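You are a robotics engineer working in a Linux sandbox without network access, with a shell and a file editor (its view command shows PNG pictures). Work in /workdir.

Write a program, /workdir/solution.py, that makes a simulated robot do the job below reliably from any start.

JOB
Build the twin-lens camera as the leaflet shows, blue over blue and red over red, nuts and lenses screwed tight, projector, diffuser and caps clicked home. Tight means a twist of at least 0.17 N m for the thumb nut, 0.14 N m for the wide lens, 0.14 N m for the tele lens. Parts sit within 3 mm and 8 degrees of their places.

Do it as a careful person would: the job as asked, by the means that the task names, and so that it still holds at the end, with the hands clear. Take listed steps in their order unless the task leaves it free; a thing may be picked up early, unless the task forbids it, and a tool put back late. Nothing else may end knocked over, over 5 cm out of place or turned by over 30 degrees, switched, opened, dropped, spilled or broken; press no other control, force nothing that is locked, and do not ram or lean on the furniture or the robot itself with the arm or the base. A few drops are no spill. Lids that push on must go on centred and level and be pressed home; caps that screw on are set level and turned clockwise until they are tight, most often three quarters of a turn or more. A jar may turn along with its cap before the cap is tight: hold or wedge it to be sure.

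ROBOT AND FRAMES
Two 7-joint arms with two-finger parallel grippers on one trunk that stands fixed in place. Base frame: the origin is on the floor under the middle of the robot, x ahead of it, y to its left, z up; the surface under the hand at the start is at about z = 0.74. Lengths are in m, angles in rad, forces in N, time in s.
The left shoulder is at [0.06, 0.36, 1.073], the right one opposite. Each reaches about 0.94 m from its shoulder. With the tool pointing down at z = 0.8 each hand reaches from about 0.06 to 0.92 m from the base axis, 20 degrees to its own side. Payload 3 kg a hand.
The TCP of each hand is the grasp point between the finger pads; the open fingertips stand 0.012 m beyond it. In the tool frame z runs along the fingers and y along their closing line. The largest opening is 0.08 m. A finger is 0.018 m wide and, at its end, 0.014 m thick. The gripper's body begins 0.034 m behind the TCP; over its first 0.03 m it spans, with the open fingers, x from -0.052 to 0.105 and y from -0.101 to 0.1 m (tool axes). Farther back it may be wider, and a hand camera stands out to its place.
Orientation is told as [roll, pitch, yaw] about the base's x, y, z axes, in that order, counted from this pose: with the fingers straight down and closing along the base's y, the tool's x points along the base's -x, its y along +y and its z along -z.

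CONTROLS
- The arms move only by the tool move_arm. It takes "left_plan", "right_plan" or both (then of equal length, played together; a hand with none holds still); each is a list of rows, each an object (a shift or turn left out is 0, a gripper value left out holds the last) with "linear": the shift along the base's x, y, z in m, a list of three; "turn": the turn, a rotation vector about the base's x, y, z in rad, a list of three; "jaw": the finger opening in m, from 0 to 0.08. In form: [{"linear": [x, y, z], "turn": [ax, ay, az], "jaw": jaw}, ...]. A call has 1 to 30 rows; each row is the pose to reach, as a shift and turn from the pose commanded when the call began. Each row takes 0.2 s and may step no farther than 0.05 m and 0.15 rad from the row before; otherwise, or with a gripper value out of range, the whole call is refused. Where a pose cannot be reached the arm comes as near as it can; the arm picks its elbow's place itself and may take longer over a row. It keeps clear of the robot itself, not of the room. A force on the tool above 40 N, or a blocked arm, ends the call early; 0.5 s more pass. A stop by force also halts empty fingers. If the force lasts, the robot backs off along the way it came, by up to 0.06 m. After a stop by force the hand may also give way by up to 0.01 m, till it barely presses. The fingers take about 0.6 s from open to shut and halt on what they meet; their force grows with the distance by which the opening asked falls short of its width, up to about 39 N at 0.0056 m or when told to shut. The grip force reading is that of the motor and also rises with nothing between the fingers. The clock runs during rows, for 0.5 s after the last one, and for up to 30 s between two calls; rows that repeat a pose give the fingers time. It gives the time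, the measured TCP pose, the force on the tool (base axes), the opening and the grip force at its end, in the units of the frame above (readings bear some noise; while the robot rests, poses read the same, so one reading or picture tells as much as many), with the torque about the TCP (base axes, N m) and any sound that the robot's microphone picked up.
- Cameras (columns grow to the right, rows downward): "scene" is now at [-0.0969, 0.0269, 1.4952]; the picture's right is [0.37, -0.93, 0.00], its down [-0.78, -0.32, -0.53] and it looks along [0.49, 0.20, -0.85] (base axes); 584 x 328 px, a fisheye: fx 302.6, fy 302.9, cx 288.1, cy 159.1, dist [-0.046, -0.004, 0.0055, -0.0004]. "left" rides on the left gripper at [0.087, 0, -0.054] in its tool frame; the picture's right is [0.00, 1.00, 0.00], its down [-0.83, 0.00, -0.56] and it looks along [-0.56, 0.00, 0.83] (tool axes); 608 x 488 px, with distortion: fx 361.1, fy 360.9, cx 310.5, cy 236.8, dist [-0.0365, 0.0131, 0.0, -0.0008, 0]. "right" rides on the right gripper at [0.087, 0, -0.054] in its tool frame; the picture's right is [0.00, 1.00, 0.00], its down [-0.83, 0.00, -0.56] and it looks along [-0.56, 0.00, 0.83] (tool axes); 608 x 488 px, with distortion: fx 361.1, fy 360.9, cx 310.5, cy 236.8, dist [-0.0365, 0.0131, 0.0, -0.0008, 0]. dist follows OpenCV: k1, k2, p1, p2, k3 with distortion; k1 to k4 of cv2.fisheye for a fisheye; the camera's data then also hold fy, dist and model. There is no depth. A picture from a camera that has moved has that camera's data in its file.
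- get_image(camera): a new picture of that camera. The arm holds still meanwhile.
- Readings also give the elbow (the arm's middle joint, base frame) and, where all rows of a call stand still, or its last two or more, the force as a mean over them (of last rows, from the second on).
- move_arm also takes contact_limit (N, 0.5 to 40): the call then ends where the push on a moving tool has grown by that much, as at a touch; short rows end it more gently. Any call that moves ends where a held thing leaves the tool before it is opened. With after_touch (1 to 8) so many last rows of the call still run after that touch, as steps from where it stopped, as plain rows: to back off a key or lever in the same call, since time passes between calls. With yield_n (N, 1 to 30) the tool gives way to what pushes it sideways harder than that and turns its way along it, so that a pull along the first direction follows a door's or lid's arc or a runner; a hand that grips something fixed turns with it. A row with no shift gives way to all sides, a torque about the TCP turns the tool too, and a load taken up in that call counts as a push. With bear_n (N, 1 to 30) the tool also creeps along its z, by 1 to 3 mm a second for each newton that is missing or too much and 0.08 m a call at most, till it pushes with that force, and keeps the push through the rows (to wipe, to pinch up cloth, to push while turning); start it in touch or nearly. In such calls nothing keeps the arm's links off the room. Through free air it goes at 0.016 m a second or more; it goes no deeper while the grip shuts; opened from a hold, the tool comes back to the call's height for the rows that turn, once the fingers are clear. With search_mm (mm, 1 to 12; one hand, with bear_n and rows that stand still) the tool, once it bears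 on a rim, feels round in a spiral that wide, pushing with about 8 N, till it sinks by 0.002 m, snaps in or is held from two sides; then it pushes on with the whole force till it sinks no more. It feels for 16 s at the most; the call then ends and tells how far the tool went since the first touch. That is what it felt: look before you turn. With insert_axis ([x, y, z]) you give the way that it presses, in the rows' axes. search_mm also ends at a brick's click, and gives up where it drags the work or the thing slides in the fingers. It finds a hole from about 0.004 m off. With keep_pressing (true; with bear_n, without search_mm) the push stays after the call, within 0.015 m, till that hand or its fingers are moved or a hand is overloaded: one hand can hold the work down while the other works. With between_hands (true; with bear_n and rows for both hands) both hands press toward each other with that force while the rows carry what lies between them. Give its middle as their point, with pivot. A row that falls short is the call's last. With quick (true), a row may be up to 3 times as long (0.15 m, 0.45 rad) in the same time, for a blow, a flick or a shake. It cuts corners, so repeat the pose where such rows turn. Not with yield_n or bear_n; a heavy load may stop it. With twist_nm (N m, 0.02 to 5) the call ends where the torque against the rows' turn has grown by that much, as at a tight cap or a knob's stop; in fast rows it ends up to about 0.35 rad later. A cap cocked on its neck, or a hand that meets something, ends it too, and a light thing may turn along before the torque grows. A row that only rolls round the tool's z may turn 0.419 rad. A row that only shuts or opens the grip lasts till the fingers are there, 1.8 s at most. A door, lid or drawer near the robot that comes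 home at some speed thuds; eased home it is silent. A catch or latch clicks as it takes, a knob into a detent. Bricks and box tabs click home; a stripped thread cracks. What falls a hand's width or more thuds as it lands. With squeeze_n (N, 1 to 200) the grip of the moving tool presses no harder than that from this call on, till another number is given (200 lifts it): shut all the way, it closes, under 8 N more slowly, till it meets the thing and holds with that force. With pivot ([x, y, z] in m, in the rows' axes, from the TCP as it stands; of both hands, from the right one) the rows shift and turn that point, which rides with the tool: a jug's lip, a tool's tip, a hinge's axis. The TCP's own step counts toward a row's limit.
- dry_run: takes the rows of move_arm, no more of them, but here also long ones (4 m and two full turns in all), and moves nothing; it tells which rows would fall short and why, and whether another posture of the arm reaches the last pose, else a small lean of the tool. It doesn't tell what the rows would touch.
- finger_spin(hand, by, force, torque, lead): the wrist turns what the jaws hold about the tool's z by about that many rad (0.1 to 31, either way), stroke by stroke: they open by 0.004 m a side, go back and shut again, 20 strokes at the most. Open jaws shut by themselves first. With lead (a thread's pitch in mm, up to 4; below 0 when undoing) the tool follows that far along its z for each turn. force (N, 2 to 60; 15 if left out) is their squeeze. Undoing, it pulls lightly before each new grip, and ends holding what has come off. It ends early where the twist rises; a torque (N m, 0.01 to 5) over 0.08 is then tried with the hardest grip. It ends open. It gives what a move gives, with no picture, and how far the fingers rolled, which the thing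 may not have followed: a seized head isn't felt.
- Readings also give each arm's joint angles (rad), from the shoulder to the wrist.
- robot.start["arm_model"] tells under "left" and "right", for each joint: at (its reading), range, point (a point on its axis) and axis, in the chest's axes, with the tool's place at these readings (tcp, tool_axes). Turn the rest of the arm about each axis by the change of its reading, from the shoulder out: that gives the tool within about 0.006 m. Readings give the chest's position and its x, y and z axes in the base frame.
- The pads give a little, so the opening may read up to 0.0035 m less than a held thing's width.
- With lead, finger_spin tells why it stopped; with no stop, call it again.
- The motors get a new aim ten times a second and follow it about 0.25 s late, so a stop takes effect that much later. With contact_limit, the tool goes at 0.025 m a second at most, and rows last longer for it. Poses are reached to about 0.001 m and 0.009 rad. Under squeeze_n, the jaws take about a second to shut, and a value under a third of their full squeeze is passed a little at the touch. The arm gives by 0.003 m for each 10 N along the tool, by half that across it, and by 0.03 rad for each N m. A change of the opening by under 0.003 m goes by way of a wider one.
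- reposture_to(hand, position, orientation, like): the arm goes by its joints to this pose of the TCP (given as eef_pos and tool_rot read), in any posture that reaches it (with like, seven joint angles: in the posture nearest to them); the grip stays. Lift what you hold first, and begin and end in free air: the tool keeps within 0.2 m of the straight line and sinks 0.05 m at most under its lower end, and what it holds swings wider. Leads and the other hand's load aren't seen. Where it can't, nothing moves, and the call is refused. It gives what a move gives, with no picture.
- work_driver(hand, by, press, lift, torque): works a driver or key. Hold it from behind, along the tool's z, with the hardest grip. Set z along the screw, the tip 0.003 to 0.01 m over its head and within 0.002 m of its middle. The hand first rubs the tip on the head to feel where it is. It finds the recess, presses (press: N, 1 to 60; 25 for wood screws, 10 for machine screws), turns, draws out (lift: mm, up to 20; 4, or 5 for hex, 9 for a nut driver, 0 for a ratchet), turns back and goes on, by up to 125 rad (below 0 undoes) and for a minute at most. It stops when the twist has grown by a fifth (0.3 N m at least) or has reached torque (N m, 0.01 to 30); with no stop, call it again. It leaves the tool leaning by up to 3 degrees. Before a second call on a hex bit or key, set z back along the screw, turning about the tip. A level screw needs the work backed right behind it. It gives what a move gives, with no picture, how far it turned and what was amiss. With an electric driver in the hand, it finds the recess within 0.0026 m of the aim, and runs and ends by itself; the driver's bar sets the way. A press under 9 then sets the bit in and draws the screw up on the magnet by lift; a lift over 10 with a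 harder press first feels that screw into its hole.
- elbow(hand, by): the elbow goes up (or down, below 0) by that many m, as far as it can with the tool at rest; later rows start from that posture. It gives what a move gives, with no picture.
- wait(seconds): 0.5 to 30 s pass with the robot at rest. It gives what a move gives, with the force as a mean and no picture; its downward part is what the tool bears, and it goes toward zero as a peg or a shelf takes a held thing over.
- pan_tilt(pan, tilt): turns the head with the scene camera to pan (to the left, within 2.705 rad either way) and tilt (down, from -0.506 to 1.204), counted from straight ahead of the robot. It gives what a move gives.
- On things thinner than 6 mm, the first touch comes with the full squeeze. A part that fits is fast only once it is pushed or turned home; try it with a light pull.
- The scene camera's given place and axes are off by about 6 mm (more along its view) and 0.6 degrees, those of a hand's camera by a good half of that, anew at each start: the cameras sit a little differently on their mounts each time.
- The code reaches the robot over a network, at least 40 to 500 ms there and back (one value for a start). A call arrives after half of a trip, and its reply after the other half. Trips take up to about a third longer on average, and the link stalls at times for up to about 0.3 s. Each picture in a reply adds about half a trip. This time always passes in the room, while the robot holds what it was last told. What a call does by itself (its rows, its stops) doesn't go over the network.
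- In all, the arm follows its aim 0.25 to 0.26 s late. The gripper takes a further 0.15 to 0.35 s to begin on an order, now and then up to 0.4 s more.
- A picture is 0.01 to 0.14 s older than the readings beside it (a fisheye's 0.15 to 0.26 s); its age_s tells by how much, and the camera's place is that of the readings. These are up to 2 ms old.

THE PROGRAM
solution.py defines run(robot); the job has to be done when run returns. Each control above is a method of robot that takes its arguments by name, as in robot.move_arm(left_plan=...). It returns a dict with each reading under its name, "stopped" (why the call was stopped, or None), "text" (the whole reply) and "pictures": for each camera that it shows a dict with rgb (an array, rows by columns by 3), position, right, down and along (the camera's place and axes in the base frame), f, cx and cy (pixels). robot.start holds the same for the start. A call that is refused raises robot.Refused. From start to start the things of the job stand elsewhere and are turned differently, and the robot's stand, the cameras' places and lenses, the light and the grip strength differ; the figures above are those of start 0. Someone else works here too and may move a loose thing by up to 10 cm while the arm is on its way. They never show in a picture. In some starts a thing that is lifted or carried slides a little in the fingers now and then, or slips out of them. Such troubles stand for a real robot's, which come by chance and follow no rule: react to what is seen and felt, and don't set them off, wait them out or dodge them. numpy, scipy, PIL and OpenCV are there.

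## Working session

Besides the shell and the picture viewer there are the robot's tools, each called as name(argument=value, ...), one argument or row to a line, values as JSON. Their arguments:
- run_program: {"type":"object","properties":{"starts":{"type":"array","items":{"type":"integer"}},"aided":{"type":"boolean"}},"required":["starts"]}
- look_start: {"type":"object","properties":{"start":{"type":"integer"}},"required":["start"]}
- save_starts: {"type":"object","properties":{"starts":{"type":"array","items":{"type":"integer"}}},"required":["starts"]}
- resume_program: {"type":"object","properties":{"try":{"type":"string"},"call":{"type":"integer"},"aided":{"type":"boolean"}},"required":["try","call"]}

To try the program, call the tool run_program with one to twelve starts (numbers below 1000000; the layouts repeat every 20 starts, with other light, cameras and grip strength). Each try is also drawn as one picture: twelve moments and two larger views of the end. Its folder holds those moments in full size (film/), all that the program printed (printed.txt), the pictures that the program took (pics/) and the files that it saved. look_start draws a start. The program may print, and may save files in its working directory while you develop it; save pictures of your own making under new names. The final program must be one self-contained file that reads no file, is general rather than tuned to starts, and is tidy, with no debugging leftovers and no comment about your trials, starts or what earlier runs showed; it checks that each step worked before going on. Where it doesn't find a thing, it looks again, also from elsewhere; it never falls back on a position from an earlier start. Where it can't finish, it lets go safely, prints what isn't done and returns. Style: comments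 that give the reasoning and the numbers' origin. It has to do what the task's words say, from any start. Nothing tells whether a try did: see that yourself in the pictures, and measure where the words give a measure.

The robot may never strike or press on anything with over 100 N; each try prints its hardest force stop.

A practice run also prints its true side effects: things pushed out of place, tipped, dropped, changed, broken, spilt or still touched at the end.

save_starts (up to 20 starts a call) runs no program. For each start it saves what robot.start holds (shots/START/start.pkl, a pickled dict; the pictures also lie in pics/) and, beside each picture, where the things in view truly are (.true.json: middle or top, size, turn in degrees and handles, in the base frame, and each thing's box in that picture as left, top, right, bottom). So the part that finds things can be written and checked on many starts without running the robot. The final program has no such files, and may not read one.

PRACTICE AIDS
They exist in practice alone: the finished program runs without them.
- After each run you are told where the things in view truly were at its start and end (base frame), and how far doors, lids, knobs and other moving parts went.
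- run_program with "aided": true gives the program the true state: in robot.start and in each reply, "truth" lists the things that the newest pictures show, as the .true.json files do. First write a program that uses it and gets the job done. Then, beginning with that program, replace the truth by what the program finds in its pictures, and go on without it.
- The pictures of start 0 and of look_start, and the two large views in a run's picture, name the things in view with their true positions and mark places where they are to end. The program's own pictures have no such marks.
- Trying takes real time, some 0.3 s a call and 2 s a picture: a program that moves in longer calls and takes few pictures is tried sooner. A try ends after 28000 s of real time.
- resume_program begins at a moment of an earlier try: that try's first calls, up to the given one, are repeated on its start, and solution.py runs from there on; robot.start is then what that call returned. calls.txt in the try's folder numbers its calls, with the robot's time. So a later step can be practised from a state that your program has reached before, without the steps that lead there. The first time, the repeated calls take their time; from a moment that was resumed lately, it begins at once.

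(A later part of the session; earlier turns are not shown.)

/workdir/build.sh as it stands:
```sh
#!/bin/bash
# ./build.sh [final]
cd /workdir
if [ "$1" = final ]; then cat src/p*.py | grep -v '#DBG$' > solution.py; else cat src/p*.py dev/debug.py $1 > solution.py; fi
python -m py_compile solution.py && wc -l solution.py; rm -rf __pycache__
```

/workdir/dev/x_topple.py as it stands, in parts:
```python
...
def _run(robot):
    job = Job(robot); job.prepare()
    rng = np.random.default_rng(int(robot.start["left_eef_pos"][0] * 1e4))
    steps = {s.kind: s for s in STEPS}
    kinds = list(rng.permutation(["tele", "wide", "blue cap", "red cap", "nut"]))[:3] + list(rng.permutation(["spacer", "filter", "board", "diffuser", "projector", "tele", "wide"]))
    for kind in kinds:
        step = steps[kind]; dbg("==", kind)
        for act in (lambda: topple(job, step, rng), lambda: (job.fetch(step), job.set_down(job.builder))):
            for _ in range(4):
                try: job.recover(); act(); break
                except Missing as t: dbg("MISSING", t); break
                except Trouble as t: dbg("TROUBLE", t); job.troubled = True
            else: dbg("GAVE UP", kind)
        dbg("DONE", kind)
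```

```bash
cd /workdir && sed -i 's/steps = {s.kind: s for s in STEPS}/steps = {s.kind: s._replace(host="base") for s in STEPS}/' dev/x_topple.py && sed -i 's/^    dbg("  wrong".*/    dbg("  wrong", len(sightings), "leaflet", len(bench.ground.leaflet))/' dev/debug.py && ./build.sh dev/x_topple.py
```

```text
1986 solution.py
```

run_program(
  starts=[137,138,139,140],
  aided=true,
)

```text
start 137: the program ran to its end; ended at 2024 s after 928 calls; force stops 0; side effects: none; picture: runs/031_start137/film.png
truly, at the start (base frame, m): camera base middle [0.516, 0.207, 0.771], turned -96.0 degrees; sensor board middle [0.356, 0.518, 0.747], turned 54.0 degrees; filter cell middle [0.551, 0.362, 0.747], turned 7.0 degrees; light baffle middle [0.512, 0.42, 0.751], turned -5.0 degrees; spacer middle [0.448, -0.006, 0.755], turned 54.0 degrees; sensor board middle [0.505, 0.629, 0.747], turned -123.0 degrees; filter cell middle [0.604, 0.129, 0.747], turned -53.0 degrees; light baffle middle [0.676, 0.271, 0.751], turned -21.0 degrees; spacer middle [0.494, 0.354, 0.755], turned 145.0 degrees; front plate middle [0.656, 0.512, 0.759], turned -89.0 degrees; thumb nut middle [0.39, 0.098, 0.747], turned 34.0 degrees; thumb nut middle [0.653, 0.135, 0.747], turned -144.0 degrees; dot projector middle [0.422, 0.183, 0.753], turned 102.0 degrees; diffuser middle [0.437, -0.09, 0.749], turned -89.0 degrees; wide lens middle [0.511, -0.184, 0.76], turned 27.0 degrees; lens cap middle [0.389, 0.306, 0.746], turned 150.0 degrees
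truly, at the end (base frame, m): camera base middle [0.516, 0.207, 0.771], turned -96.0 degrees; sensor board middle [0.408, 0.474, 0.747], turned 138.0 degrees; filter cell middle [0.548, 0.514, 0.747], turned 47.0 degrees; light baffle middle [0.512, 0.42, 0.751], turned -5.0 degrees; spacer middle [0.469, -0.162, 0.755], turned 30.0 degrees; sensor board middle [0.505, 0.629, 0.747], turned -123.0 degrees; filter cell middle [0.397, 0.34, 0.747], turned -146.0 degrees; light baffle middle [0.676, 0.271, 0.751], turned -21.0 degrees; spacer middle [0.494, 0.354, 0.755], turned 145.0 degrees; front plate middle [0.656, 0.512, 0.759], turned -89.0 degrees; thumb nut middle [0.388, 0.085, 0.747], turned -39.0 degrees; thumb nut middle [0.653, 0.135, 0.747], turned -144.0 degrees; dot projector middle [0.422, 0.183, 0.753], turned 102.0 degrees; diffuser middle [0.619, 0.035, 0.749], turned 156.0 degrees; wide lens middle [0.353, -0.039, 0.76], turned 175.0 degrees; lens cap middle [0.389, 0.306, 0.746], turned 150.0 degrees
0.2  0.9 -0.2]tilt90
[771 1686s]   set down left tele [573.7 -92.1 787.7] [   0.    65.3 -137.7    3.8    0. ]
[774 1695s]   unwind left 0.48 -> 0.164 [-0.3 -0.5  0.4 -4.   0.  -4. ]
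[782 1712s]   pick tele [0.6 0.4 0. ] 0.92 T[-0.1  0.7 -0.1]
[785 1716s]   pick tele [-0.  -0.1  0. ] 0.91 T[-0.1  0.8 -0.1]
[790 1724s]   pick tele [ 0.4 -0.4  0. ] 0.93 T[-0.5  1.2 -0.1]
[790 1724s]   held [-0.5 -0.1 49.8] 0.0306 T[-0.5  1.2 -0.1]
[791 1726s]   set down left tele [575.9 -89.1 789.8] [  0.   -0.6 -86.1   0.3   0. ]
[795 1735s] DONE tele
[795 1735s] == board
[797 1744s]   unwind left -0.74 -> -0.124 [ 0.  -0.4 -0.1  1.   0.  -2. ]
[800 1746s]   pick board [0.1 0.2 0. ] 0.94 T[-0.2  0.5  0. ]yaw0
[803 1750s]   pick board [-0.1  0.1  0. ] 0.93 T[-0.1  0.4  0. ]yaw0
[810 1760s]   pick board [0.  0.1 0. ] 0.89 T[-0.1  0.3  0. ]yaw0
[810 1760s]   held [-0.4 -0.1 16.8] 0.0257 T[-0.1  0.3  0. ]yaw0
[818 1774s] TOPPLED board [(array([402., 481., 747.]), 0)]
[829 1799s] seek board [400. 482.] 0.84 [402.2 480.6 746.3] 0 T[-0.2  0.4  0.7]yaw-0
[832 1825s]   pick board [0.  0.3 0. ] 0.93 T[-0.2  0.1  0. ]yaw-0
[835 1828s]   pick board [-0.4 -0.   0. ] 0.95 T[0.2 0.1 0. ]yaw-0
[842 1838s]   pick board [-0.5 -0.1  0. ] 0.93 T[0.7 0.2 0. ]yaw0
[842 1838s]   held [ 0.  -0.1 16.8] 0.0257 T[0.7 0.2 0. ]yaw0
[843 1841s]   set down left board [408.  474.  756.8] [  0.    0.  -26.9   0.1   0. ]
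[847 1851s] DONE board
[847 1851s] == spacer
[850 1857s]   pick spacer [ 0.3 -0.   0. ] 0.93 T[-0.4  0.2 -0. ]
[853 1862s]   pick spacer [-0.1  0.2  0. ] 0.95 T[-0.4  0.  -0. ]
[863 1876s]   pick spacer [-0.5 -0.1  0. ] 0.89 T[ 0.1  0.1 -0. ]
[863 1876s]   held [-0.3 -0.1 27.3] 0.0149 T[ 0.1  0.1 -0. ]
[871 1890s] TOPPLED spacer [(array([ 433., -172.,  748.]), 90)]
[883 1921s] seek spacer [ 432. -174.] 0.76 [ 434.1 -172.1  747.4] 92 T[-1.1  0.1  0.6]tilt90
[883 1921s]   shift left spacer 92 [   0.   -22.9 -123.8] 15.4 [53.9 10.9  0. ]
[888 1941s]   pick spacer [-0.2  0.2  0. ] 0.45 T[-0.9 -0.2  0.6]tilt90
[891 1944s]   pick spacer [0.1 0.1 0. ] 0.4 T[-1.  -0.2  0.6]tilt90
[901 1959s]   held [13.1  0.2  2.2] 0.0151 T[-1.  -0.2  0.6]tilt90
[902 1960s]   set down left spacer [ 467.6 -163.1  765.4] [   0.    54.4 -130.9   10.4    0. ]
[920 2002s] seek spacer [ 468. -162.] 0.77 [ 468.6 -162.6  754.3] 0 T[0.4 0.6 0.7]
[924 2018s]   pick spacer [0.4 0.1 0. ] 0.94 T[-0.6  0.2 -0. ]
[927 2022s]   pick spacer [0.  0.1 0. ] 0.93 T[-0.6  0.1 -0. ]
[928 2024s] TIME UP
[928 2024s] real time 1400 cpu 255

start 138: the program ran to its end; ended at 1858 s after 1111 calls; force stops 0; side effects: none; picture: runs/031_start138/film.png
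truly, at the start (base frame, m): camera base middle [0.539, 0.203, 0.771], turned -94.0 degrees; sensor board middle [0.384, 0.341, 0.747], turned 41.0 degrees; filter cell middle [0.442, 0.286, 0.747], turned 167.0 degrees; light baffle middle [0.483, 0.415, 0.751], turned 138.0 degrees; spacer middle [0.581, 0.029, 0.755], turned 154.0 degrees; sensor board middle [0.367, 0.145, 0.747], turned 134.0 degrees; filter cell middle [0.647, 0.296, 0.747], turned -17.0 degrees; light baffle middle [0.409, 0.478, 0.751], turned -75.0 degrees; spacer middle [0.702, 0.176, 0.755], turned -136.0 degrees; front plate middle [0.596, 0.532, 0.759], turned -115.0 degrees; thumb nut middle [0.441, 0.116, 0.747], turned -1.0 degrees; thumb nut middle [0.607, -0.042, 0.747], turned -27.0 degrees; dot projector middle [0.494, -0.119, 0.753], turned -67.0 degrees; diffuser middle [0.457, 0.232, 0.749], turned -66.0 degrees; wide lens middle [0.661, 0.122, 0.76], turned -178.0 degrees; lens cap middle [0.336, 0.054, 0.746], turned 124.0 degrees
truly, at the end (base frame, m): camera base middle [0.539, 0.203, 0.771], turned -94.0 degrees; sensor board middle [0.384, 0.341, 0.747], turned 41.0 degrees; filter cell middle [0.426, 0.584, 0.747], turned 108.0 degrees; light baffle middle [0.483, 0.415, 0.751], turned 138.0 degrees; spacer middle [0.393, 0.042, 0.755], turned 43.0 degrees; sensor board middle [0.365, 0.231, 0.747], turned 97.0 degrees; filter cell middle [0.64, 0.375, 0.747], turned -20.0 degrees; light baffle middle [0.409, 0.478, 0.751], turned -75.0 degrees; spacer middle [0.702, 0.176, 0.755], turned -136.0 degrees; front plate middle [0.596, 0.532, 0.759], turned -115.0 degrees; thumb nut middle [0.441, 0.116, 0.747], turned -1.0 degrees; thumb nut middle [0.607, -0.042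, 0.747], turned -27.0 degrees; dot projector middle [0.479, -0.153, 0.753], turned -139.0 degrees; diffuser middle [0.517, 0.706, 0.749], turned 30.0 degrees; wide lens middle [0.497, -0.017, 0.76], turned 143.0 degrees; lens cap middle [0.384, -0.055, 0.746], turned 130.0 degrees
-0. ]
[988 1647s]   pick spacer [-0.1 -1.1  0. ] 0.88 T[-0.4  0.4 -0. ]
[988 1647s]   held [-0.6  0.2 27.2] 0.0153 T[-0.4  0.4 -0. ]
[989 1648s]   set down left spacer [392.   42.4 767.2] [  0.    0.6 -88.8   0.3   0. ]
[993 1656s] DONE spacer
[993 1656s] == diffuser
[996 1660s]   pick diffuser [-0.7  0.4  0. ] 1.0 T[-0.  -0.4  0.1]
[999 1662s]   pick diffuser [-0.3  0.3  0. ] 1.0 T[ 0.3 -0.7  0.1]
[1009 1671s]   pick diffuser [ 0.9 -0.   0. ] 0.99 T[ 0.4 -0.6  0.1]tilt2
[1009 1671s]   held [-0.7  0.2 20.8] 0.0224 T[ 0.4 -0.6  0.1]tilt2
[1017 1684s] TOPPLED diffuser [(array([472., 223., 752.]), 93)]
[1027 1705s]   unwind left -0.5 -> -0.007 [ 0.3 -0.3  0.2 -3.   3.   1. ]
[1029 1706s]   work [-0.2 -0.1  0. ] -0.0003 0.85 0.89 T[ 0.2  0.1 -0.1]yaw-0
[1029 1706s] seek diffuser [472. 226.] 0.97 [471.6 223.6 751.9] 92 T[ 0.4 -0.6  0.1]tilt93
[1029 1706s]   shift left diffuser 92 [   0.    11.5 -132. ] 23.0 [13.8  0.2 90. ]
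[1032 1721s]   pick diffuser [-0.  -0.4  0. ] 0.86 T[ 0.4 -0.2  0.1]tilt93
[1035 1723s]   pick diffuser [-0.  -0.1  0. ] 0.75 T[ 0.5 -0.1  0.1]tilt93
[1041 1730s]   held [-8.7 -0.2  3.2] 0.0227 T[0.5 0.9 0.1]tilt93
[1042 1731s]   set down left diffuser [501.1 705.5 757. ] [  0.   13.8 -24.    0.   90. ]
[1045 1739s]   unwind left -0.4 -> -0.197 [-0.2  0.1  0.1  0.  -4.  -1. ]
[1054 1754s]   unwind left -0.4 -> 0.038 [ 0.3 -0.6  0.  -3.  -2.  -0. ]
[1059 1764s]   unwind left 0.42 -> 0.01 [ 0.  -0.1  0.   3.   1.   2. ]
[1061 1766s] seek diffuser [500. 706.] 0.97 [499.7 706.3 752.2] 92 T[ 0.3 -0.3 -0.2]tilt93
[1061 1766s]   shift left diffuser 92 [  0.  -22.9 -25.1] 23.0 [51.  17.7  0. ]
[1065 1781s]   pick diffuser [0.2 0.  0. ] 0.96 T[ 0.1 -0.3 -0.2]tilt93
[1068 1783s]   pick diffuser [0.2 0.  0. ] 0.98 T[-0.1 -0.3 -0.2]tilt93
[1074 1790s]   held [-12.2   0.    9.8] 0.0226 T[-0.1 -0.3 -0.2]tilt93
[1075 1791s]   set down left diffuser [516.5 708.6 761.6] [ 0.  51.  78.1 17.7  0. ]
[1077 1797s]   unwind left -0.56 -> -0.182 [ 0.4 -0.1  0.2  3.   3.  -3. ]
[1092 1826s] seek diffuser [516. 714.] 1.11 [517.8 712.1 748.1] 0 T[ 0.2 -0.1  0.9]
[1095 1841s]   pick diffuser [-0.6 -0.2  0. ] 1.0 T[0.9 0.1 0.1]
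[1098 1843s]   pick diffuser [-0.2  0.2  0. ] 0.99 T[ 1.1 -0.1  0.1]
[1106 1850s]   pick diffuser [ 0.1 -0.   0. ] 0.85 T[ 0.9 -0.1  0.1]
[1106 1850s]   held [ 0.1  0.2 21.6] 0.0217 T[ 0.9 -0.1  0.1]
[1107 1851s]   set down left diffuser [516.1 706.  761.6] [ 0.   0.  -7.8  0.3  0. ]
[1111 1858s] DONE diffuser
[1111 1858s] real time 1391 cpu 267

start 139: the program ran to its end; ended at 1733 s after 868 calls; force stops 0; side effects: none; picture: runs/031_start139/film.png
truly, at the start (base frame, m): camera base middle [0.668, 0.202, 0.771], turned -174.0 degrees; sensor board middle [0.492, 0.341, 0.747], turned 61.0 degrees; filter cell middle [0.582, 0.298, 0.747], turned -174.0 degrees; light baffle middle [0.527, 0.604, 0.751], turned -120.0 degrees; spacer middle [0.627, -0.159, 0.755], turned -126.0 degrees; sensor board middle [0.586, 0.096, 0.747], turned 114.0 degrees; light baffle middle [0.571, 0.428, 0.751], turned 118.0 degrees; spacer middle [0.629, 0.003, 0.755], turned -166.0 degrees; front plate middle [0.704, 0.385, 0.759], turned -96.0 degrees; thumb nut middle [0.735, -0.104, 0.747], turned 171.0 degrees; thumb nut middle [0.545, -0.144, 0.747], turned -39.0 degrees; dot projector middle [0.617, 0.04, 0.753], turned 92.0 degrees; diffuser middle [0.683, 0.07, 0.749], turned 42.0 degrees; wide lens middle [0.45, 0.19, 0.76], turned 163.0 degrees; lens cap middle [0.486, -0.175, 0.746], turned 85.0 degrees; tele lens middle [0.793, -0.153, 0.77], turned 109.0 degrees
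truly, at the end (base frame, m): 
-0.51 -> -0.04 [ 0.2 -0.4  0.5  2.   0.  -0. ]
[740 1469s]   unwind left 0.58 -> 0.051 [-0.1  0.1  0.9 -2.  -2.   4. ]
[742 1471s]   work [ 0.1 -0.1  0. ] 0.0062 0.95 1.0 
[742 1471s] seek diffuser [724.  54.] 0.93 [724.7  52.1 752.1] 90 
[742 1471s]   shift left diffuser 90 [  0.  -0. -17.] 23.0 [ 0.6  0.1 90. ]
[744 1488s]   unwind left -0.42 -> -0.017 [0.2 0.  0.2 2.  4.  4. ]
[746 1489s]   pick diffuser [ 0.1 -0.2  0. ] 0.64 
[749 1493s]   pick diffuser [-0.3  0.   0. ] 0.66 
[752 1499s]   held [13.6 -0.5  4.8] 0.0224 
[753 1500s]   set down left diffuser [719.3  65.3 756.4] [   0.     0.6 -172.     0.1   90. ]
[755 1508s]   unwind left 0.46 -> 0.113 [0.  0.  0.1 1.  3.  2. ]
[763 1528s]   unwind left -0.48 -> -0.016 [ 0.   0.1  0.8 -1.   1.  -1. ]
[768 1541s]   unwind left 0.59 -> 0.045 [-0.2  0.2  0.3 -2.  -2.  -3. ]
[770 1542s]   work [0.1 0.  0. ] -0.0065 0.75 1.0 T[-0.1 -0.4 -0.1]yaw0
[770 1542s] seek diffuser [724.  70.] 0.95 [723.   68.9 751.8] 92 T[-0.   0.1  0.2]tilt93
[770 1542s]   shift right diffuser 92 [  0.  -22.9   6.2] 23.0 [51.  17.8  0. ]
[775 1564s]   pick diffuser [0.4 0.2 0. ] 0.54 T[-0.4 -0.1  0.2]tilt93
[778 1567s]   pick diffuser [ 0.3 -0.4  0. ] 0.68 T[-0.7  0.2  0.2]tilt93
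[785 1578s]   held [-13.    0.3   9.5] 0.0229 T[-0.7 -0.8  0.2]tilt93
[786 1579s]   set down right diffuser [633.2  76.3 762.3] [  0.   51.6 -55.1  17.2   0. ]
[788 1585s]   unwind right -0.38 -> -0.093 [ 0.1  0.2  0.1 -3.   2.  -1. ]
[805 1624s]   work [-0.3  0.1  0. ] 0.0009 0.9 0.91 
[805 1624s] seek diffuser [636.  74.] 1.05 [635.2  74.4 748.1] 0 
[808 1638s]   pick diffuser [0.4 0.2 0. ] 1.0 
[811 1642s]   pick diffuser [-0.1 -0.2  0. ] 1.0 
[820 1654s]   pick diffuser [-0.1 -0.2  0. ] 0.77 
[820 1654s]   held [-0.1  0.2 21.5] 0.0223 
[821 1656s]   set down left diffuser [720.   74.1 761.5] [  0.    0.  -68.4   0.3   0. ]
[825 1665s] DONE diffuser
[825 1665s] == wide
[829 1671s]   pick wide [ 0.5 -0.1  0. ] 0.96 
[832 1674s]   pick wide [ 0.4 -0.1  0. ] 0.97 
[841 1687s]   pick wide [ 0.3 -0.1  0. ] 0.96 
[841 1687s]   held [-0.5  0.3 32. ] 0.0395 
[842 1689s]   set down left wide [451.8 242.5 772. ] [  0.    0.  -61.8   0.2   0. ]
[849 1703s]   pick wide [-0.6  1.5  0. ] 0.96 
[852 1706s]   pick wide [ 0.3 -0.1  0. ] 0.97 
[863 1721s]   pick wide [ 0.4 -0.4  0. ] 0.94 
[863 1721s]   held [-0.4  0.2 31.5] 0.0391 
[864 1724s]   set down left wide [451.8 242.4 771.5] [  0.    0.  -61.8   0.1   0. ]
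[868 1732s] DONE wide
[868 1732s] real time 1133 cpu 186

start 140: the program ran to its end; ended at 1658 s after 998 calls; force stops 0; side effects: none; picture: runs/031_start140/film.png
truly, at the start (base frame, m): camera base middle [0.451, 0.345, 0.771], turned -79.0 degrees; sensor board middle [0.389, 0.515, 0.747], turned 156.0 degrees; filter cell middle [0.673, 0.369, 0.747], turned 92.0 degrees; light baffle middle [0.473, 0.534, 0.751], turned -146.0 degrees; spacer middle [0.642, -0.172, 0.755], turned 45.0 degrees; sensor board middle [0.674, 0.262, 0.747], turned -57.0 degrees; light baffle middle [0.55, 0.546, 0.751], turned 112.0 degrees; spacer middle [0.499, 0.101, 0.755], turned 10.0 degrees; front plate middle [0.655, 0.513, 0.759], turned -88.0 degrees; thumb nut middle [0.548, 0.029, 0.747], turned -106.0 degrees; thumb nut middle [0.583, -0.062, 0.747], turned -129.0 degrees; dot projector middle [0.691, -0.233, 0.753], turned 89.0 degrees; diffuser middle [0.612, 0.235, 0.749], turned 86.0 degrees; wide lens middle [0.701, -0.045, 0.76], turned 91.0 degrees; lens cap middle [0.49, -0.211, 0.746], turned -66.0 degrees; tele lens middle [0.478, -0.009, 0.77], turned 12.0 degrees
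truly, at the end (base frame, m): 
]yaw-1
[827 1393s]   set down left board [544.1 690.  756. ] [  0.    1.7 -10.7   0.4   0. ]
[835 1408s]   pick board [-0.5  0.3  0. ] 0.95 T[0.5 0.1 0. ]yaw0
[838 1410s]   pick board [ 0.5 -0.2  0. ] 0.97 T[0.  0.4 0. ]yaw0
[847 1419s]   pick board [-0.2 -0.   0. ] 0.94 T[0.2 0.4 0. ]yaw0
[847 1419s]   held [-0.1 -0.1 16.7] 0.0257 T[0.2 0.4 0. ]yaw0
[848 1420s]   set down left board [427.9 698.  756.8] [ 0.   0.  -2.4  0.3  0. ]
[852 1430s] DONE board
[852 1430s] == diffuser
[855 1434s]   pick diffuser [-0.4  0.8  0. ] 1.0 
[858 1436s]   pick diffuser [0.2 0.1 0. ] 1.0 
[870 1448s]   pick diffuser [ 0.3 -0.5  0. ] 0.94 
[870 1448s]   held [ 0.   0.1 21.2] 0.0221 
[878 1459s] TOPPLED diffuser []
[888 1482s]   unwind left 0.39 -> -0.03 [-0.4 -0.4 -0.4  1.   0.   3. ]
[890 1483s]   work [-0.4  0.2  0. ] 0.0029 0.76 0.86 
[890 1483s] seek diffuser [556. 242.] 1.03 [558.1 241.  748.5] 0 
[893 1499s]   pick diffuser [-0.2  0.3  0. ] 1.0 
[896 1501s]   pick diffuser [0.1 0.1 0. ] 1.0 
[905 1510s]   pick diffuser [ 0.9 -0.2  0. ] 0.99 
[905 1510s]   held [-0.6  0.  20.6] 0.0223 
[906 1511s]   set down left diffuser [579.7 218.5 760.6] [  0.    0.  -60.3   0.2   0. ]
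[910 1519s] DONE diffuser
[910 1519s] == spacer
[913 1522s]   pick spacer [-0.   0.7  0. ] 0.95 T[ 0.1 -0.5 -0. ]
[916 1525s]   pick spacer [-0.1  0.1  0. ] 0.94 T[ 0.2 -0.6 -0. ]
[925 1534s]   pick spacer [ 0.2 -1.1  0. ] 0.92 T[ 0.   0.4 -0. ]
[925 1534s]   held [-1.3 -0.1 27.4] 0.0152 T[ 0.   0.4 -0. ]
[933 1546s] TOPPLED spacer []
[944 1568s] seek spacer [528. 142.] 0.7 [529.5 141.8 747.5] 88 
[944 1568s]   shift left spacer 88 [   0.   -11.5 -144.6] 15.4 [60.7 15.7  0. ]
[947 1578s]   pick spacer [0.1 0.1 0. ] 0.58 T[-0.6  0.1  0.5]tilt90
[950 1580s]   pick spacer [0.  0.2 0. ] 0.47 T[-0.6 -0.   0.5]tilt90
[959 1590s]   held [-21.9   0.3  14.5] 0.0153 T[-0.6 -0.   0.5]tilt90
[960 1591s]   set down left spacer [491.4 134.2 772.1] [   0.    60.7 -140.7   15.4    0. ]
[967 1608s]   unwind left -0.44 -> -0.122 [ 0.1 -0.1 -0.4  0.   2.  -3. ]
[977 1625s] seek spacer [492. 134.] 0.8 [491.3 134.6 754.8] 0 
[980 1637s]   pick spacer [-0.2  0.1  0. ] 0.96 T[-0.1 -0.7 -0. ]
[983 1639s]   pick spacer [-0.1 -0.1  0. ] 0.94 T[-0.1 -0.6 -0. ]
[993 1649s]   pick spacer [ 1.  -0.3  0. ] 0.89 T[-0.1 -0.4 -0. ]
[993 1649s]   held [-1.3  0.1 26.7] 0.015 T[-0.1 -0.4 -0. ]
[994 1651s]   set down left spacer [495.3 139.  766.7] [  0.    0.  -54.8   0.1   0. ]
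[998 1658s] DONE spacer
[998 1658s] real time 1158 cpu 204
```

```bash
cd /workdir; ls; wc -l src/*; ls runs | tail -20; grep -E 'TROUBLE|MISSING|GAVE UP|STOP|HEARD|gone|TOPPLED|shift|DONE' runs/031_*/printed.txt | cut -c1-200 | head -150
```

```text
build.sh
dev
pics
runs
shots
solution.py
src
start0
   41 src/p0_head.py
  210 src/p1_models.py
  310 src/p2_vision.py
  179 src/p3_find.py
  164 src/p3b_fallen.py
  200 src/p4_arm.py
  354 src/p5_bench.py
  450 src/p6_job.py
 1908 total
025_start130
025_start131
025_start132
025_start133
025_start134
025_start135
026_start130
027_start136
027_start137
028_start136
029_start136
029_start137
030_start137
030_start138
030_start139
030_start140
031_start137
031_start138
031_start139
031_start140
runs/031_start137/printed.txt:[176 360s] TOPPLED nut [(array([431.,  86., 747.]), 0)]
runs/031_start137/printed.txt:[208 429s] DONE nut
runs/031_start137/printed.txt:[228 461s] TOPPLED red cap [(array([ 447., -152.,  746.]), 0)]
runs/031_start137/printed.txt:[240 490s]   shift left red cap 180 [  0.  -11.5  -0. ] 36.6 [56.7 21.8 90. ]
runs/031_start137/printed.txt:[274 577s]   shift left red cap 174 [  0.  -22.9 -11.3] 36.6 [56.1  6.4 90. ]
runs/031_start137/printed.txt:[312 669s]   shift left red cap 90 [  0.  -17.2   2.9] 36.6 [51.  21.7  0. ]
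runs/031_start137/printed.txt:[351 762s]   shift left red cap 180 [  0.  -17.2 -15. ] 36.6 [56.7 16.1 90. ]
runs/031_start137/printed.txt:[390 855s]   shift left red cap 180 [   0.   -17.2 -105. ] 36.6 [56.7 16.1 90. ]
runs/031_start137/printed.txt:[442 979s] DONE red cap
runs/031_start137/printed.txt:[464 1011s] TOPPLED wide [(array([ 457., -161.,  760.]), 90)]
runs/031_start137/printed.txt:[477 1043s]   shift left wide 92 [  0.  -11.5  31.8] 39.8 [65.3 14.9  0. ]
runs/031_start137/printed.txt:[534 1188s] DONE wide
runs/031_start137/printed.txt:[557 1226s] TOPPLED filter [(array([397., 340., 747.]), 0)]
runs/031_start137/printed.txt:[594 1302s] DONE filter
runs/031_start137/printed.txt:[622 1344s] TOPPLED diffuser [(array([ 496., -148.,  752.]), 93)]
runs/031_start137/printed.txt:[635 1375s]   shift left diffuser 91 [  0.   22.9 -58.8] 17.82 [-28.6   0.8  90. ]
runs/031_start137/printed.txt:[667 1453s]   shift left diffuser 91 [  0.  -11.5 -63.8] 23.0 [53.9 25.7  0. ]
runs/031_start137/printed.txt:[715 1571s] DONE diffuser
runs/031_start137/printed.txt:[740 1609s] TOPPLED tele [(array([ 545., -103.,  756.]), 90)]
runs/031_start137/printed.txt:[752 1640s]   shift left tele 92 [  0.  -22.9  27.8] 31.0 [65.3  3.5  0. ]
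runs/031_start137/printed.txt:[795 1735s] DONE tele
runs/031_start137/printed.txt:[818 1774s] TOPPLED board [(array([402., 481., 747.]), 0)]
runs/031_start137/printed.txt:[847 1851s] DONE board
runs/031_start137/printed.txt:[871 1890s] TOPPLED spacer [(array([ 433., -172.,  748.]), 90)]
runs/031_start137/printed.txt:[883 1921s]   shift left spacer 92 [   0.   -22.9 -123.8] 15.4 [53.9 10.9  0. ]
runs/031_start138/printed.txt:[127 188s] TOPPLED red cap []
runs/031_start138/printed.txt:[139 211s]   shift left red cap 174 [  0.  -11.5 -28.5] 36.6 [56.7 16.7 90. ]
runs/031_start138/printed.txt:[170 278s]   shift left red cap 180 [   0.   -11.5 -105. ] 36.6 [56.7 21.8 90. ]
runs/031_start138/printed.txt:[205 343s]   shift left red cap 180 [   0.   -17.2 -105. ] 36.6 [56.7 16.1 90. ]
runs/031_start138/printed.txt:[266 453s] DONE red cap
runs/031_start138/printed.txt:[288 476s] TOPPLED blue cap [(array([435., -19., 746.]), 0)]
runs/031_start138/printed.txt:[300 501s]   shift right blue cap 180 [  0.   -5.7 105. ] 45.6 [60.2 24.1 90. ]
runs/031_start138/printed.txt:[353 594s] DONE blue cap
runs/031_start138/printed.txt:[375 619s] TOPPLED tele []
runs/031_start138/printed.txt:[387 641s]   shift right tele 92 [ 0.  -0.  64.4] 31.0 [ 1.7  0.1 90. ]
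runs/031_start138/printed.txt:[416 701s]   shift right tele 93 [  0.  -22.9 120. ] 31.0 [65.3  4.3  0. ]
runs/031_start138/printed.txt:[459 777s] DONE tele
runs/031_start138/printed.txt:[485 803s] TOPPLED tele [(array([491.,  -6., 756.]), 90)]
runs/031_start138/printed.txt:[496 824s]   shift left tele 91 [  0.  -17.2  27.8] 31.0 [65.3  8.9  0. ]
runs/031_start138/printed.txt:[556 944s] DONE tele
runs/031_start138/printed.txt:[580 974s] TOPPLED filter [(array([427., 590., 750.]), 90)]
runs/031_start138/printed.txt:[592 995s]   shift left filter 91 [   0.   -17.2 -127.5] 19.400000000000002 [47.  26.5  0. ]
runs/031_start138/printed.txt:[649 1087s] DONE filter
runs/031_start138/printed.txt:[673 1116s] TOPPLED projector [(array([ 430., -145.,  751.]), 90)]
runs/031_start138/printed.txt:[686 1140s]   shift left projector 89 [   0.   -17.2 -170.2] 21.4 [56.7 14.8  0. ]
runs/031_start138/printed.txt:[743 1244s] DONE projector
runs/031_start138/printed.txt:[765 1271s] TOPPLED board [(array([426., 218., 747.]), 0)]
runs/031_start138/printed.txt:[796 1337s] DONE board
runs/031_start138/printed.txt:[820 1366s] TOPPLED wide [(array([487., -43., 760.]), 90)]
runs/031_start138/printed.txt:[832 1392s]   shift right wide 91 [ 0.  -0.  60.9] 39.8 [ 1.1  0.2 90. ]
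runs/031_start138/printed.txt:[858 1444s]   shift right wide 94 [  0.  -22.9  96.9] 39.8 [65.3  5.5  0. ]
runs/031_start138/printed.txt:[904 1522s] DONE wide
runs/031_start138/printed.txt:[928 1548s] TOPPLED spacer [(array([376.,   4., 748.]), 90)]
runs/031_start138/printed.txt:[939 1569s]   shift left spacer 92 [   0.   -17.2 -131.8] 15.4 [54.4 16.2  0. ]
runs/031_start138/printed.txt:[993 1656s] DONE spacer
runs/031_start138/printed.txt:[1017 1684s] TOPPLED diffuser [(array([472., 223., 752.]), 93)]
runs/031_start138/printed.txt:[1029 1706s]   shift left diffuser 92 [   0.    11.5 -132. ] 23.0 [13.8  0.2 90. ]
runs/031_start138/printed.txt:[1061 1766s]   shift left diffuser 92 [  0.  -22.9 -25.1] 23.0 [51.  17.7  0. ]
runs/031_start138/printed.txt:[1111 1858s] DONE diffuser
runs/031_start139/printed.txt:[125 245s] TOPPLED nut [(array([561., -81., 747.]), 0)]
runs/031_start139/printed.txt:[156 319s] DONE nut
runs/031_start139/printed.txt:[177 349s] TOPPLED blue cap [(array([547.,  37., 746.]), 0)]
runs/031_start139/printed.txt:[210 417s] DONE blue cap
runs/031_start139/printed.txt:[232 451s] TOPPLED red cap []
runs/031_start139/printed.txt:[260 530s]   shift right red cap 3 [ 0.  -0.  83.3] 36.6 [3.4 0.2 0. ]
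runs/031_start139/printed.txt:[296 602s] DONE red cap
runs/031_start139/printed.txt:[317 634s] TOPPLED spacer []
runs/031_start139/printed.txt:[339 708s]   shift left spacer 89 [   0.   -22.9 -138.4] 15.4 [54.4 13.4  0. ]
runs/031_start139/printed.txt:[391 824s] DONE spacer
runs/031_start139/printed.txt:[415 860s] TOPPLED projector [(array([483.,  53., 751.]), 90)]
runs/031_start139/printed.txt:[426 886s]   shift left projector 88 [   0.   -17.2 -151.4] 21.4 [56.7 13.7  0. ]
runs/031_start139/printed.txt:[478 997s] DONE projector
runs/031_start139/printed.txt:[478 997s]   shift right tele 0 [ 0.  0. 60.] 31.0 [0. 0. 0.]
runs/031_start139/printed.txt:[527 1079s] TOPPLED tele [(array([589.,   5., 756.]), 90)]
runs/031_start139/printed.txt:[540 1108s]   shift left tele 91 [  0.  -22.9  36.7] 31.0 [64.7  3.4  0. ]
runs/031_start139/printed.txt:[587 1209s] DONE tele
runs/031_start139/printed.txt:[614 1248s] TOPPLED filter []
runs/031_start139/printed.txt:[625 1274s]   shift left filter 5 [ 0.  -0.  15.4] 19.400000000000002 [-4.6  0.3  0. ]
runs/031_start139/printed.txt:[666 1345s] DONE filter
runs/031_start139/printed.txt:[705 1406s] DONE board
runs/031_start139/printed.txt:[729 1441s] TOPPLED diffuser []
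runs/031_start139/printed.txt:[742 1471s]   shift left diffuser 90 [  0.  -0. -17.] 23.0 [ 0.6  0.1 90. ]
runs/031_start139/printed.txt:[770 1542s]   shift right diffuser 92 [  0.  -22.9   6.2] 23.0 [51.  17.8  0. ]
runs/031_start139/printed.txt:[825 1665s] DONE diffuser
runs/031_start139/printed.txt:[868 1732s] DONE wide
runs/031_start140/printed.txt:[100 142s]   shift right blue cap 0 [ 0.   0.  67.5] 45.6 [0. 0. 0.]
runs/031_start140/printed.txt:[144 219s] TOPPLED blue cap [(array([ 552., -144.,  746.]), 0)]
runs/031_start140/printed.txt:[178 283s] DONE blue cap
runs/031_start140/printed.txt:[202 311s] TOPPLED tele [(array([479., -55., 756.]), 90)]
runs/031_start140/printed.txt:[214 337s]   shift right tele 92 [ 0.  -0.  31.8] 31.0 [ 2.3  0.2 90. ]
runs/031_start140/printed.txt:[241 396s]   shift right tele 92 [  0.  -22.9 145.6] 31.0 [65.3  3.7  0. ]
runs/031_start140/printed.txt:[290 484s] DONE tele
runs/031_start140/printed.txt:[317 514s] TOPPLED nut [(array([568.,  34., 752.]), 90)]
runs/031_start140/printed.txt:[328 536s]   shift left nut 89 [  0.  -22.9  27.6] 23.6 [48.7 17.1  0. ]
runs/031_start140/printed.txt:[383 637s] DONE nut
runs/031_start140/printed.txt:[383 637s]   shift right projector 0 [ 0.  0. 60.] 21.4 [0. 0. 0.]
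runs/031_start140/printed.txt:[434 711s] TOPPLED projector [(array([590.,  87., 751.]), 90)]
runs/031_start140/printed.txt:[447 735s]   shift left projector 88 [   0.   -22.9 -104.1] 21.4 [56.1  9.2  0. ]
runs/031_start140/printed.txt:[506 843s] DONE projector
runs/031_start140/printed.txt:[532 872s] TOPPLED tele [(array([462., -78., 756.]), 90)]
runs/031_start140/printed.txt:[545 902s]   shift right tele 92 [ 0.  -0.  65.3] 31.0 [ 1.7  0.1 90. ]
runs/031_start140/printed.txt:[574 963s]   shift right tele 92 [  0.  -22.9 144.3] 31.0 [65.3  3.8  0. ]
runs/031_start140/printed.txt:[618 1045s] DONE tele
runs/031_start140/printed.txt:[642 1075s] TOPPLED wide [(array([637.,  -2., 760.]), 90)]
runs/031_start140/printed.txt:[656 1106s]   shift left wide 93 [  0.  -28.6  21.5] 39.8 [64.2  0.1  0. ]
runs/031_start140/printed.txt:[702 1189s] DONE wide
runs/031_start140/printed.txt:[726 1218s] TOPPLED filter [(array([590., 319., 747.]), 180)]
runs/031_start140/printed.txt:[737 1240s]   shift left filter 8 [   0.    -0.  -134.2] 19.400000000000002 [-8.   0.3  0. ]
runs/031_start140/printed.txt:[782 1302s] DONE filter
runs/031_start140/printed.txt:[805 1333s] TOPPLED board [(array([515., 461., 747.]), 0)]
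runs/031_start140/printed.txt:[816 1353s]   shift left board 2 [ 0.  -0.  51.6] 26.6 [1.7 0.2 0. ]
runs/031_start140/printed.txt:[852 1430s] DONE board
runs/031_start140/printed.txt:[878 1459s] TOPPLED diffuser []
runs/031_start140/printed.txt:[910 1519s] DONE diffuser
runs/031_start140/printed.txt:[933 1546s] TOPPLED spacer []
runs/031_start140/printed.txt:[944 1568s]   shift left spacer 88 [   0.   -11.5 -144.6] 15.4 [60.7 15.7  0. ]
runs/031_start140/printed.txt:[998 1658s] DONE spacer
```

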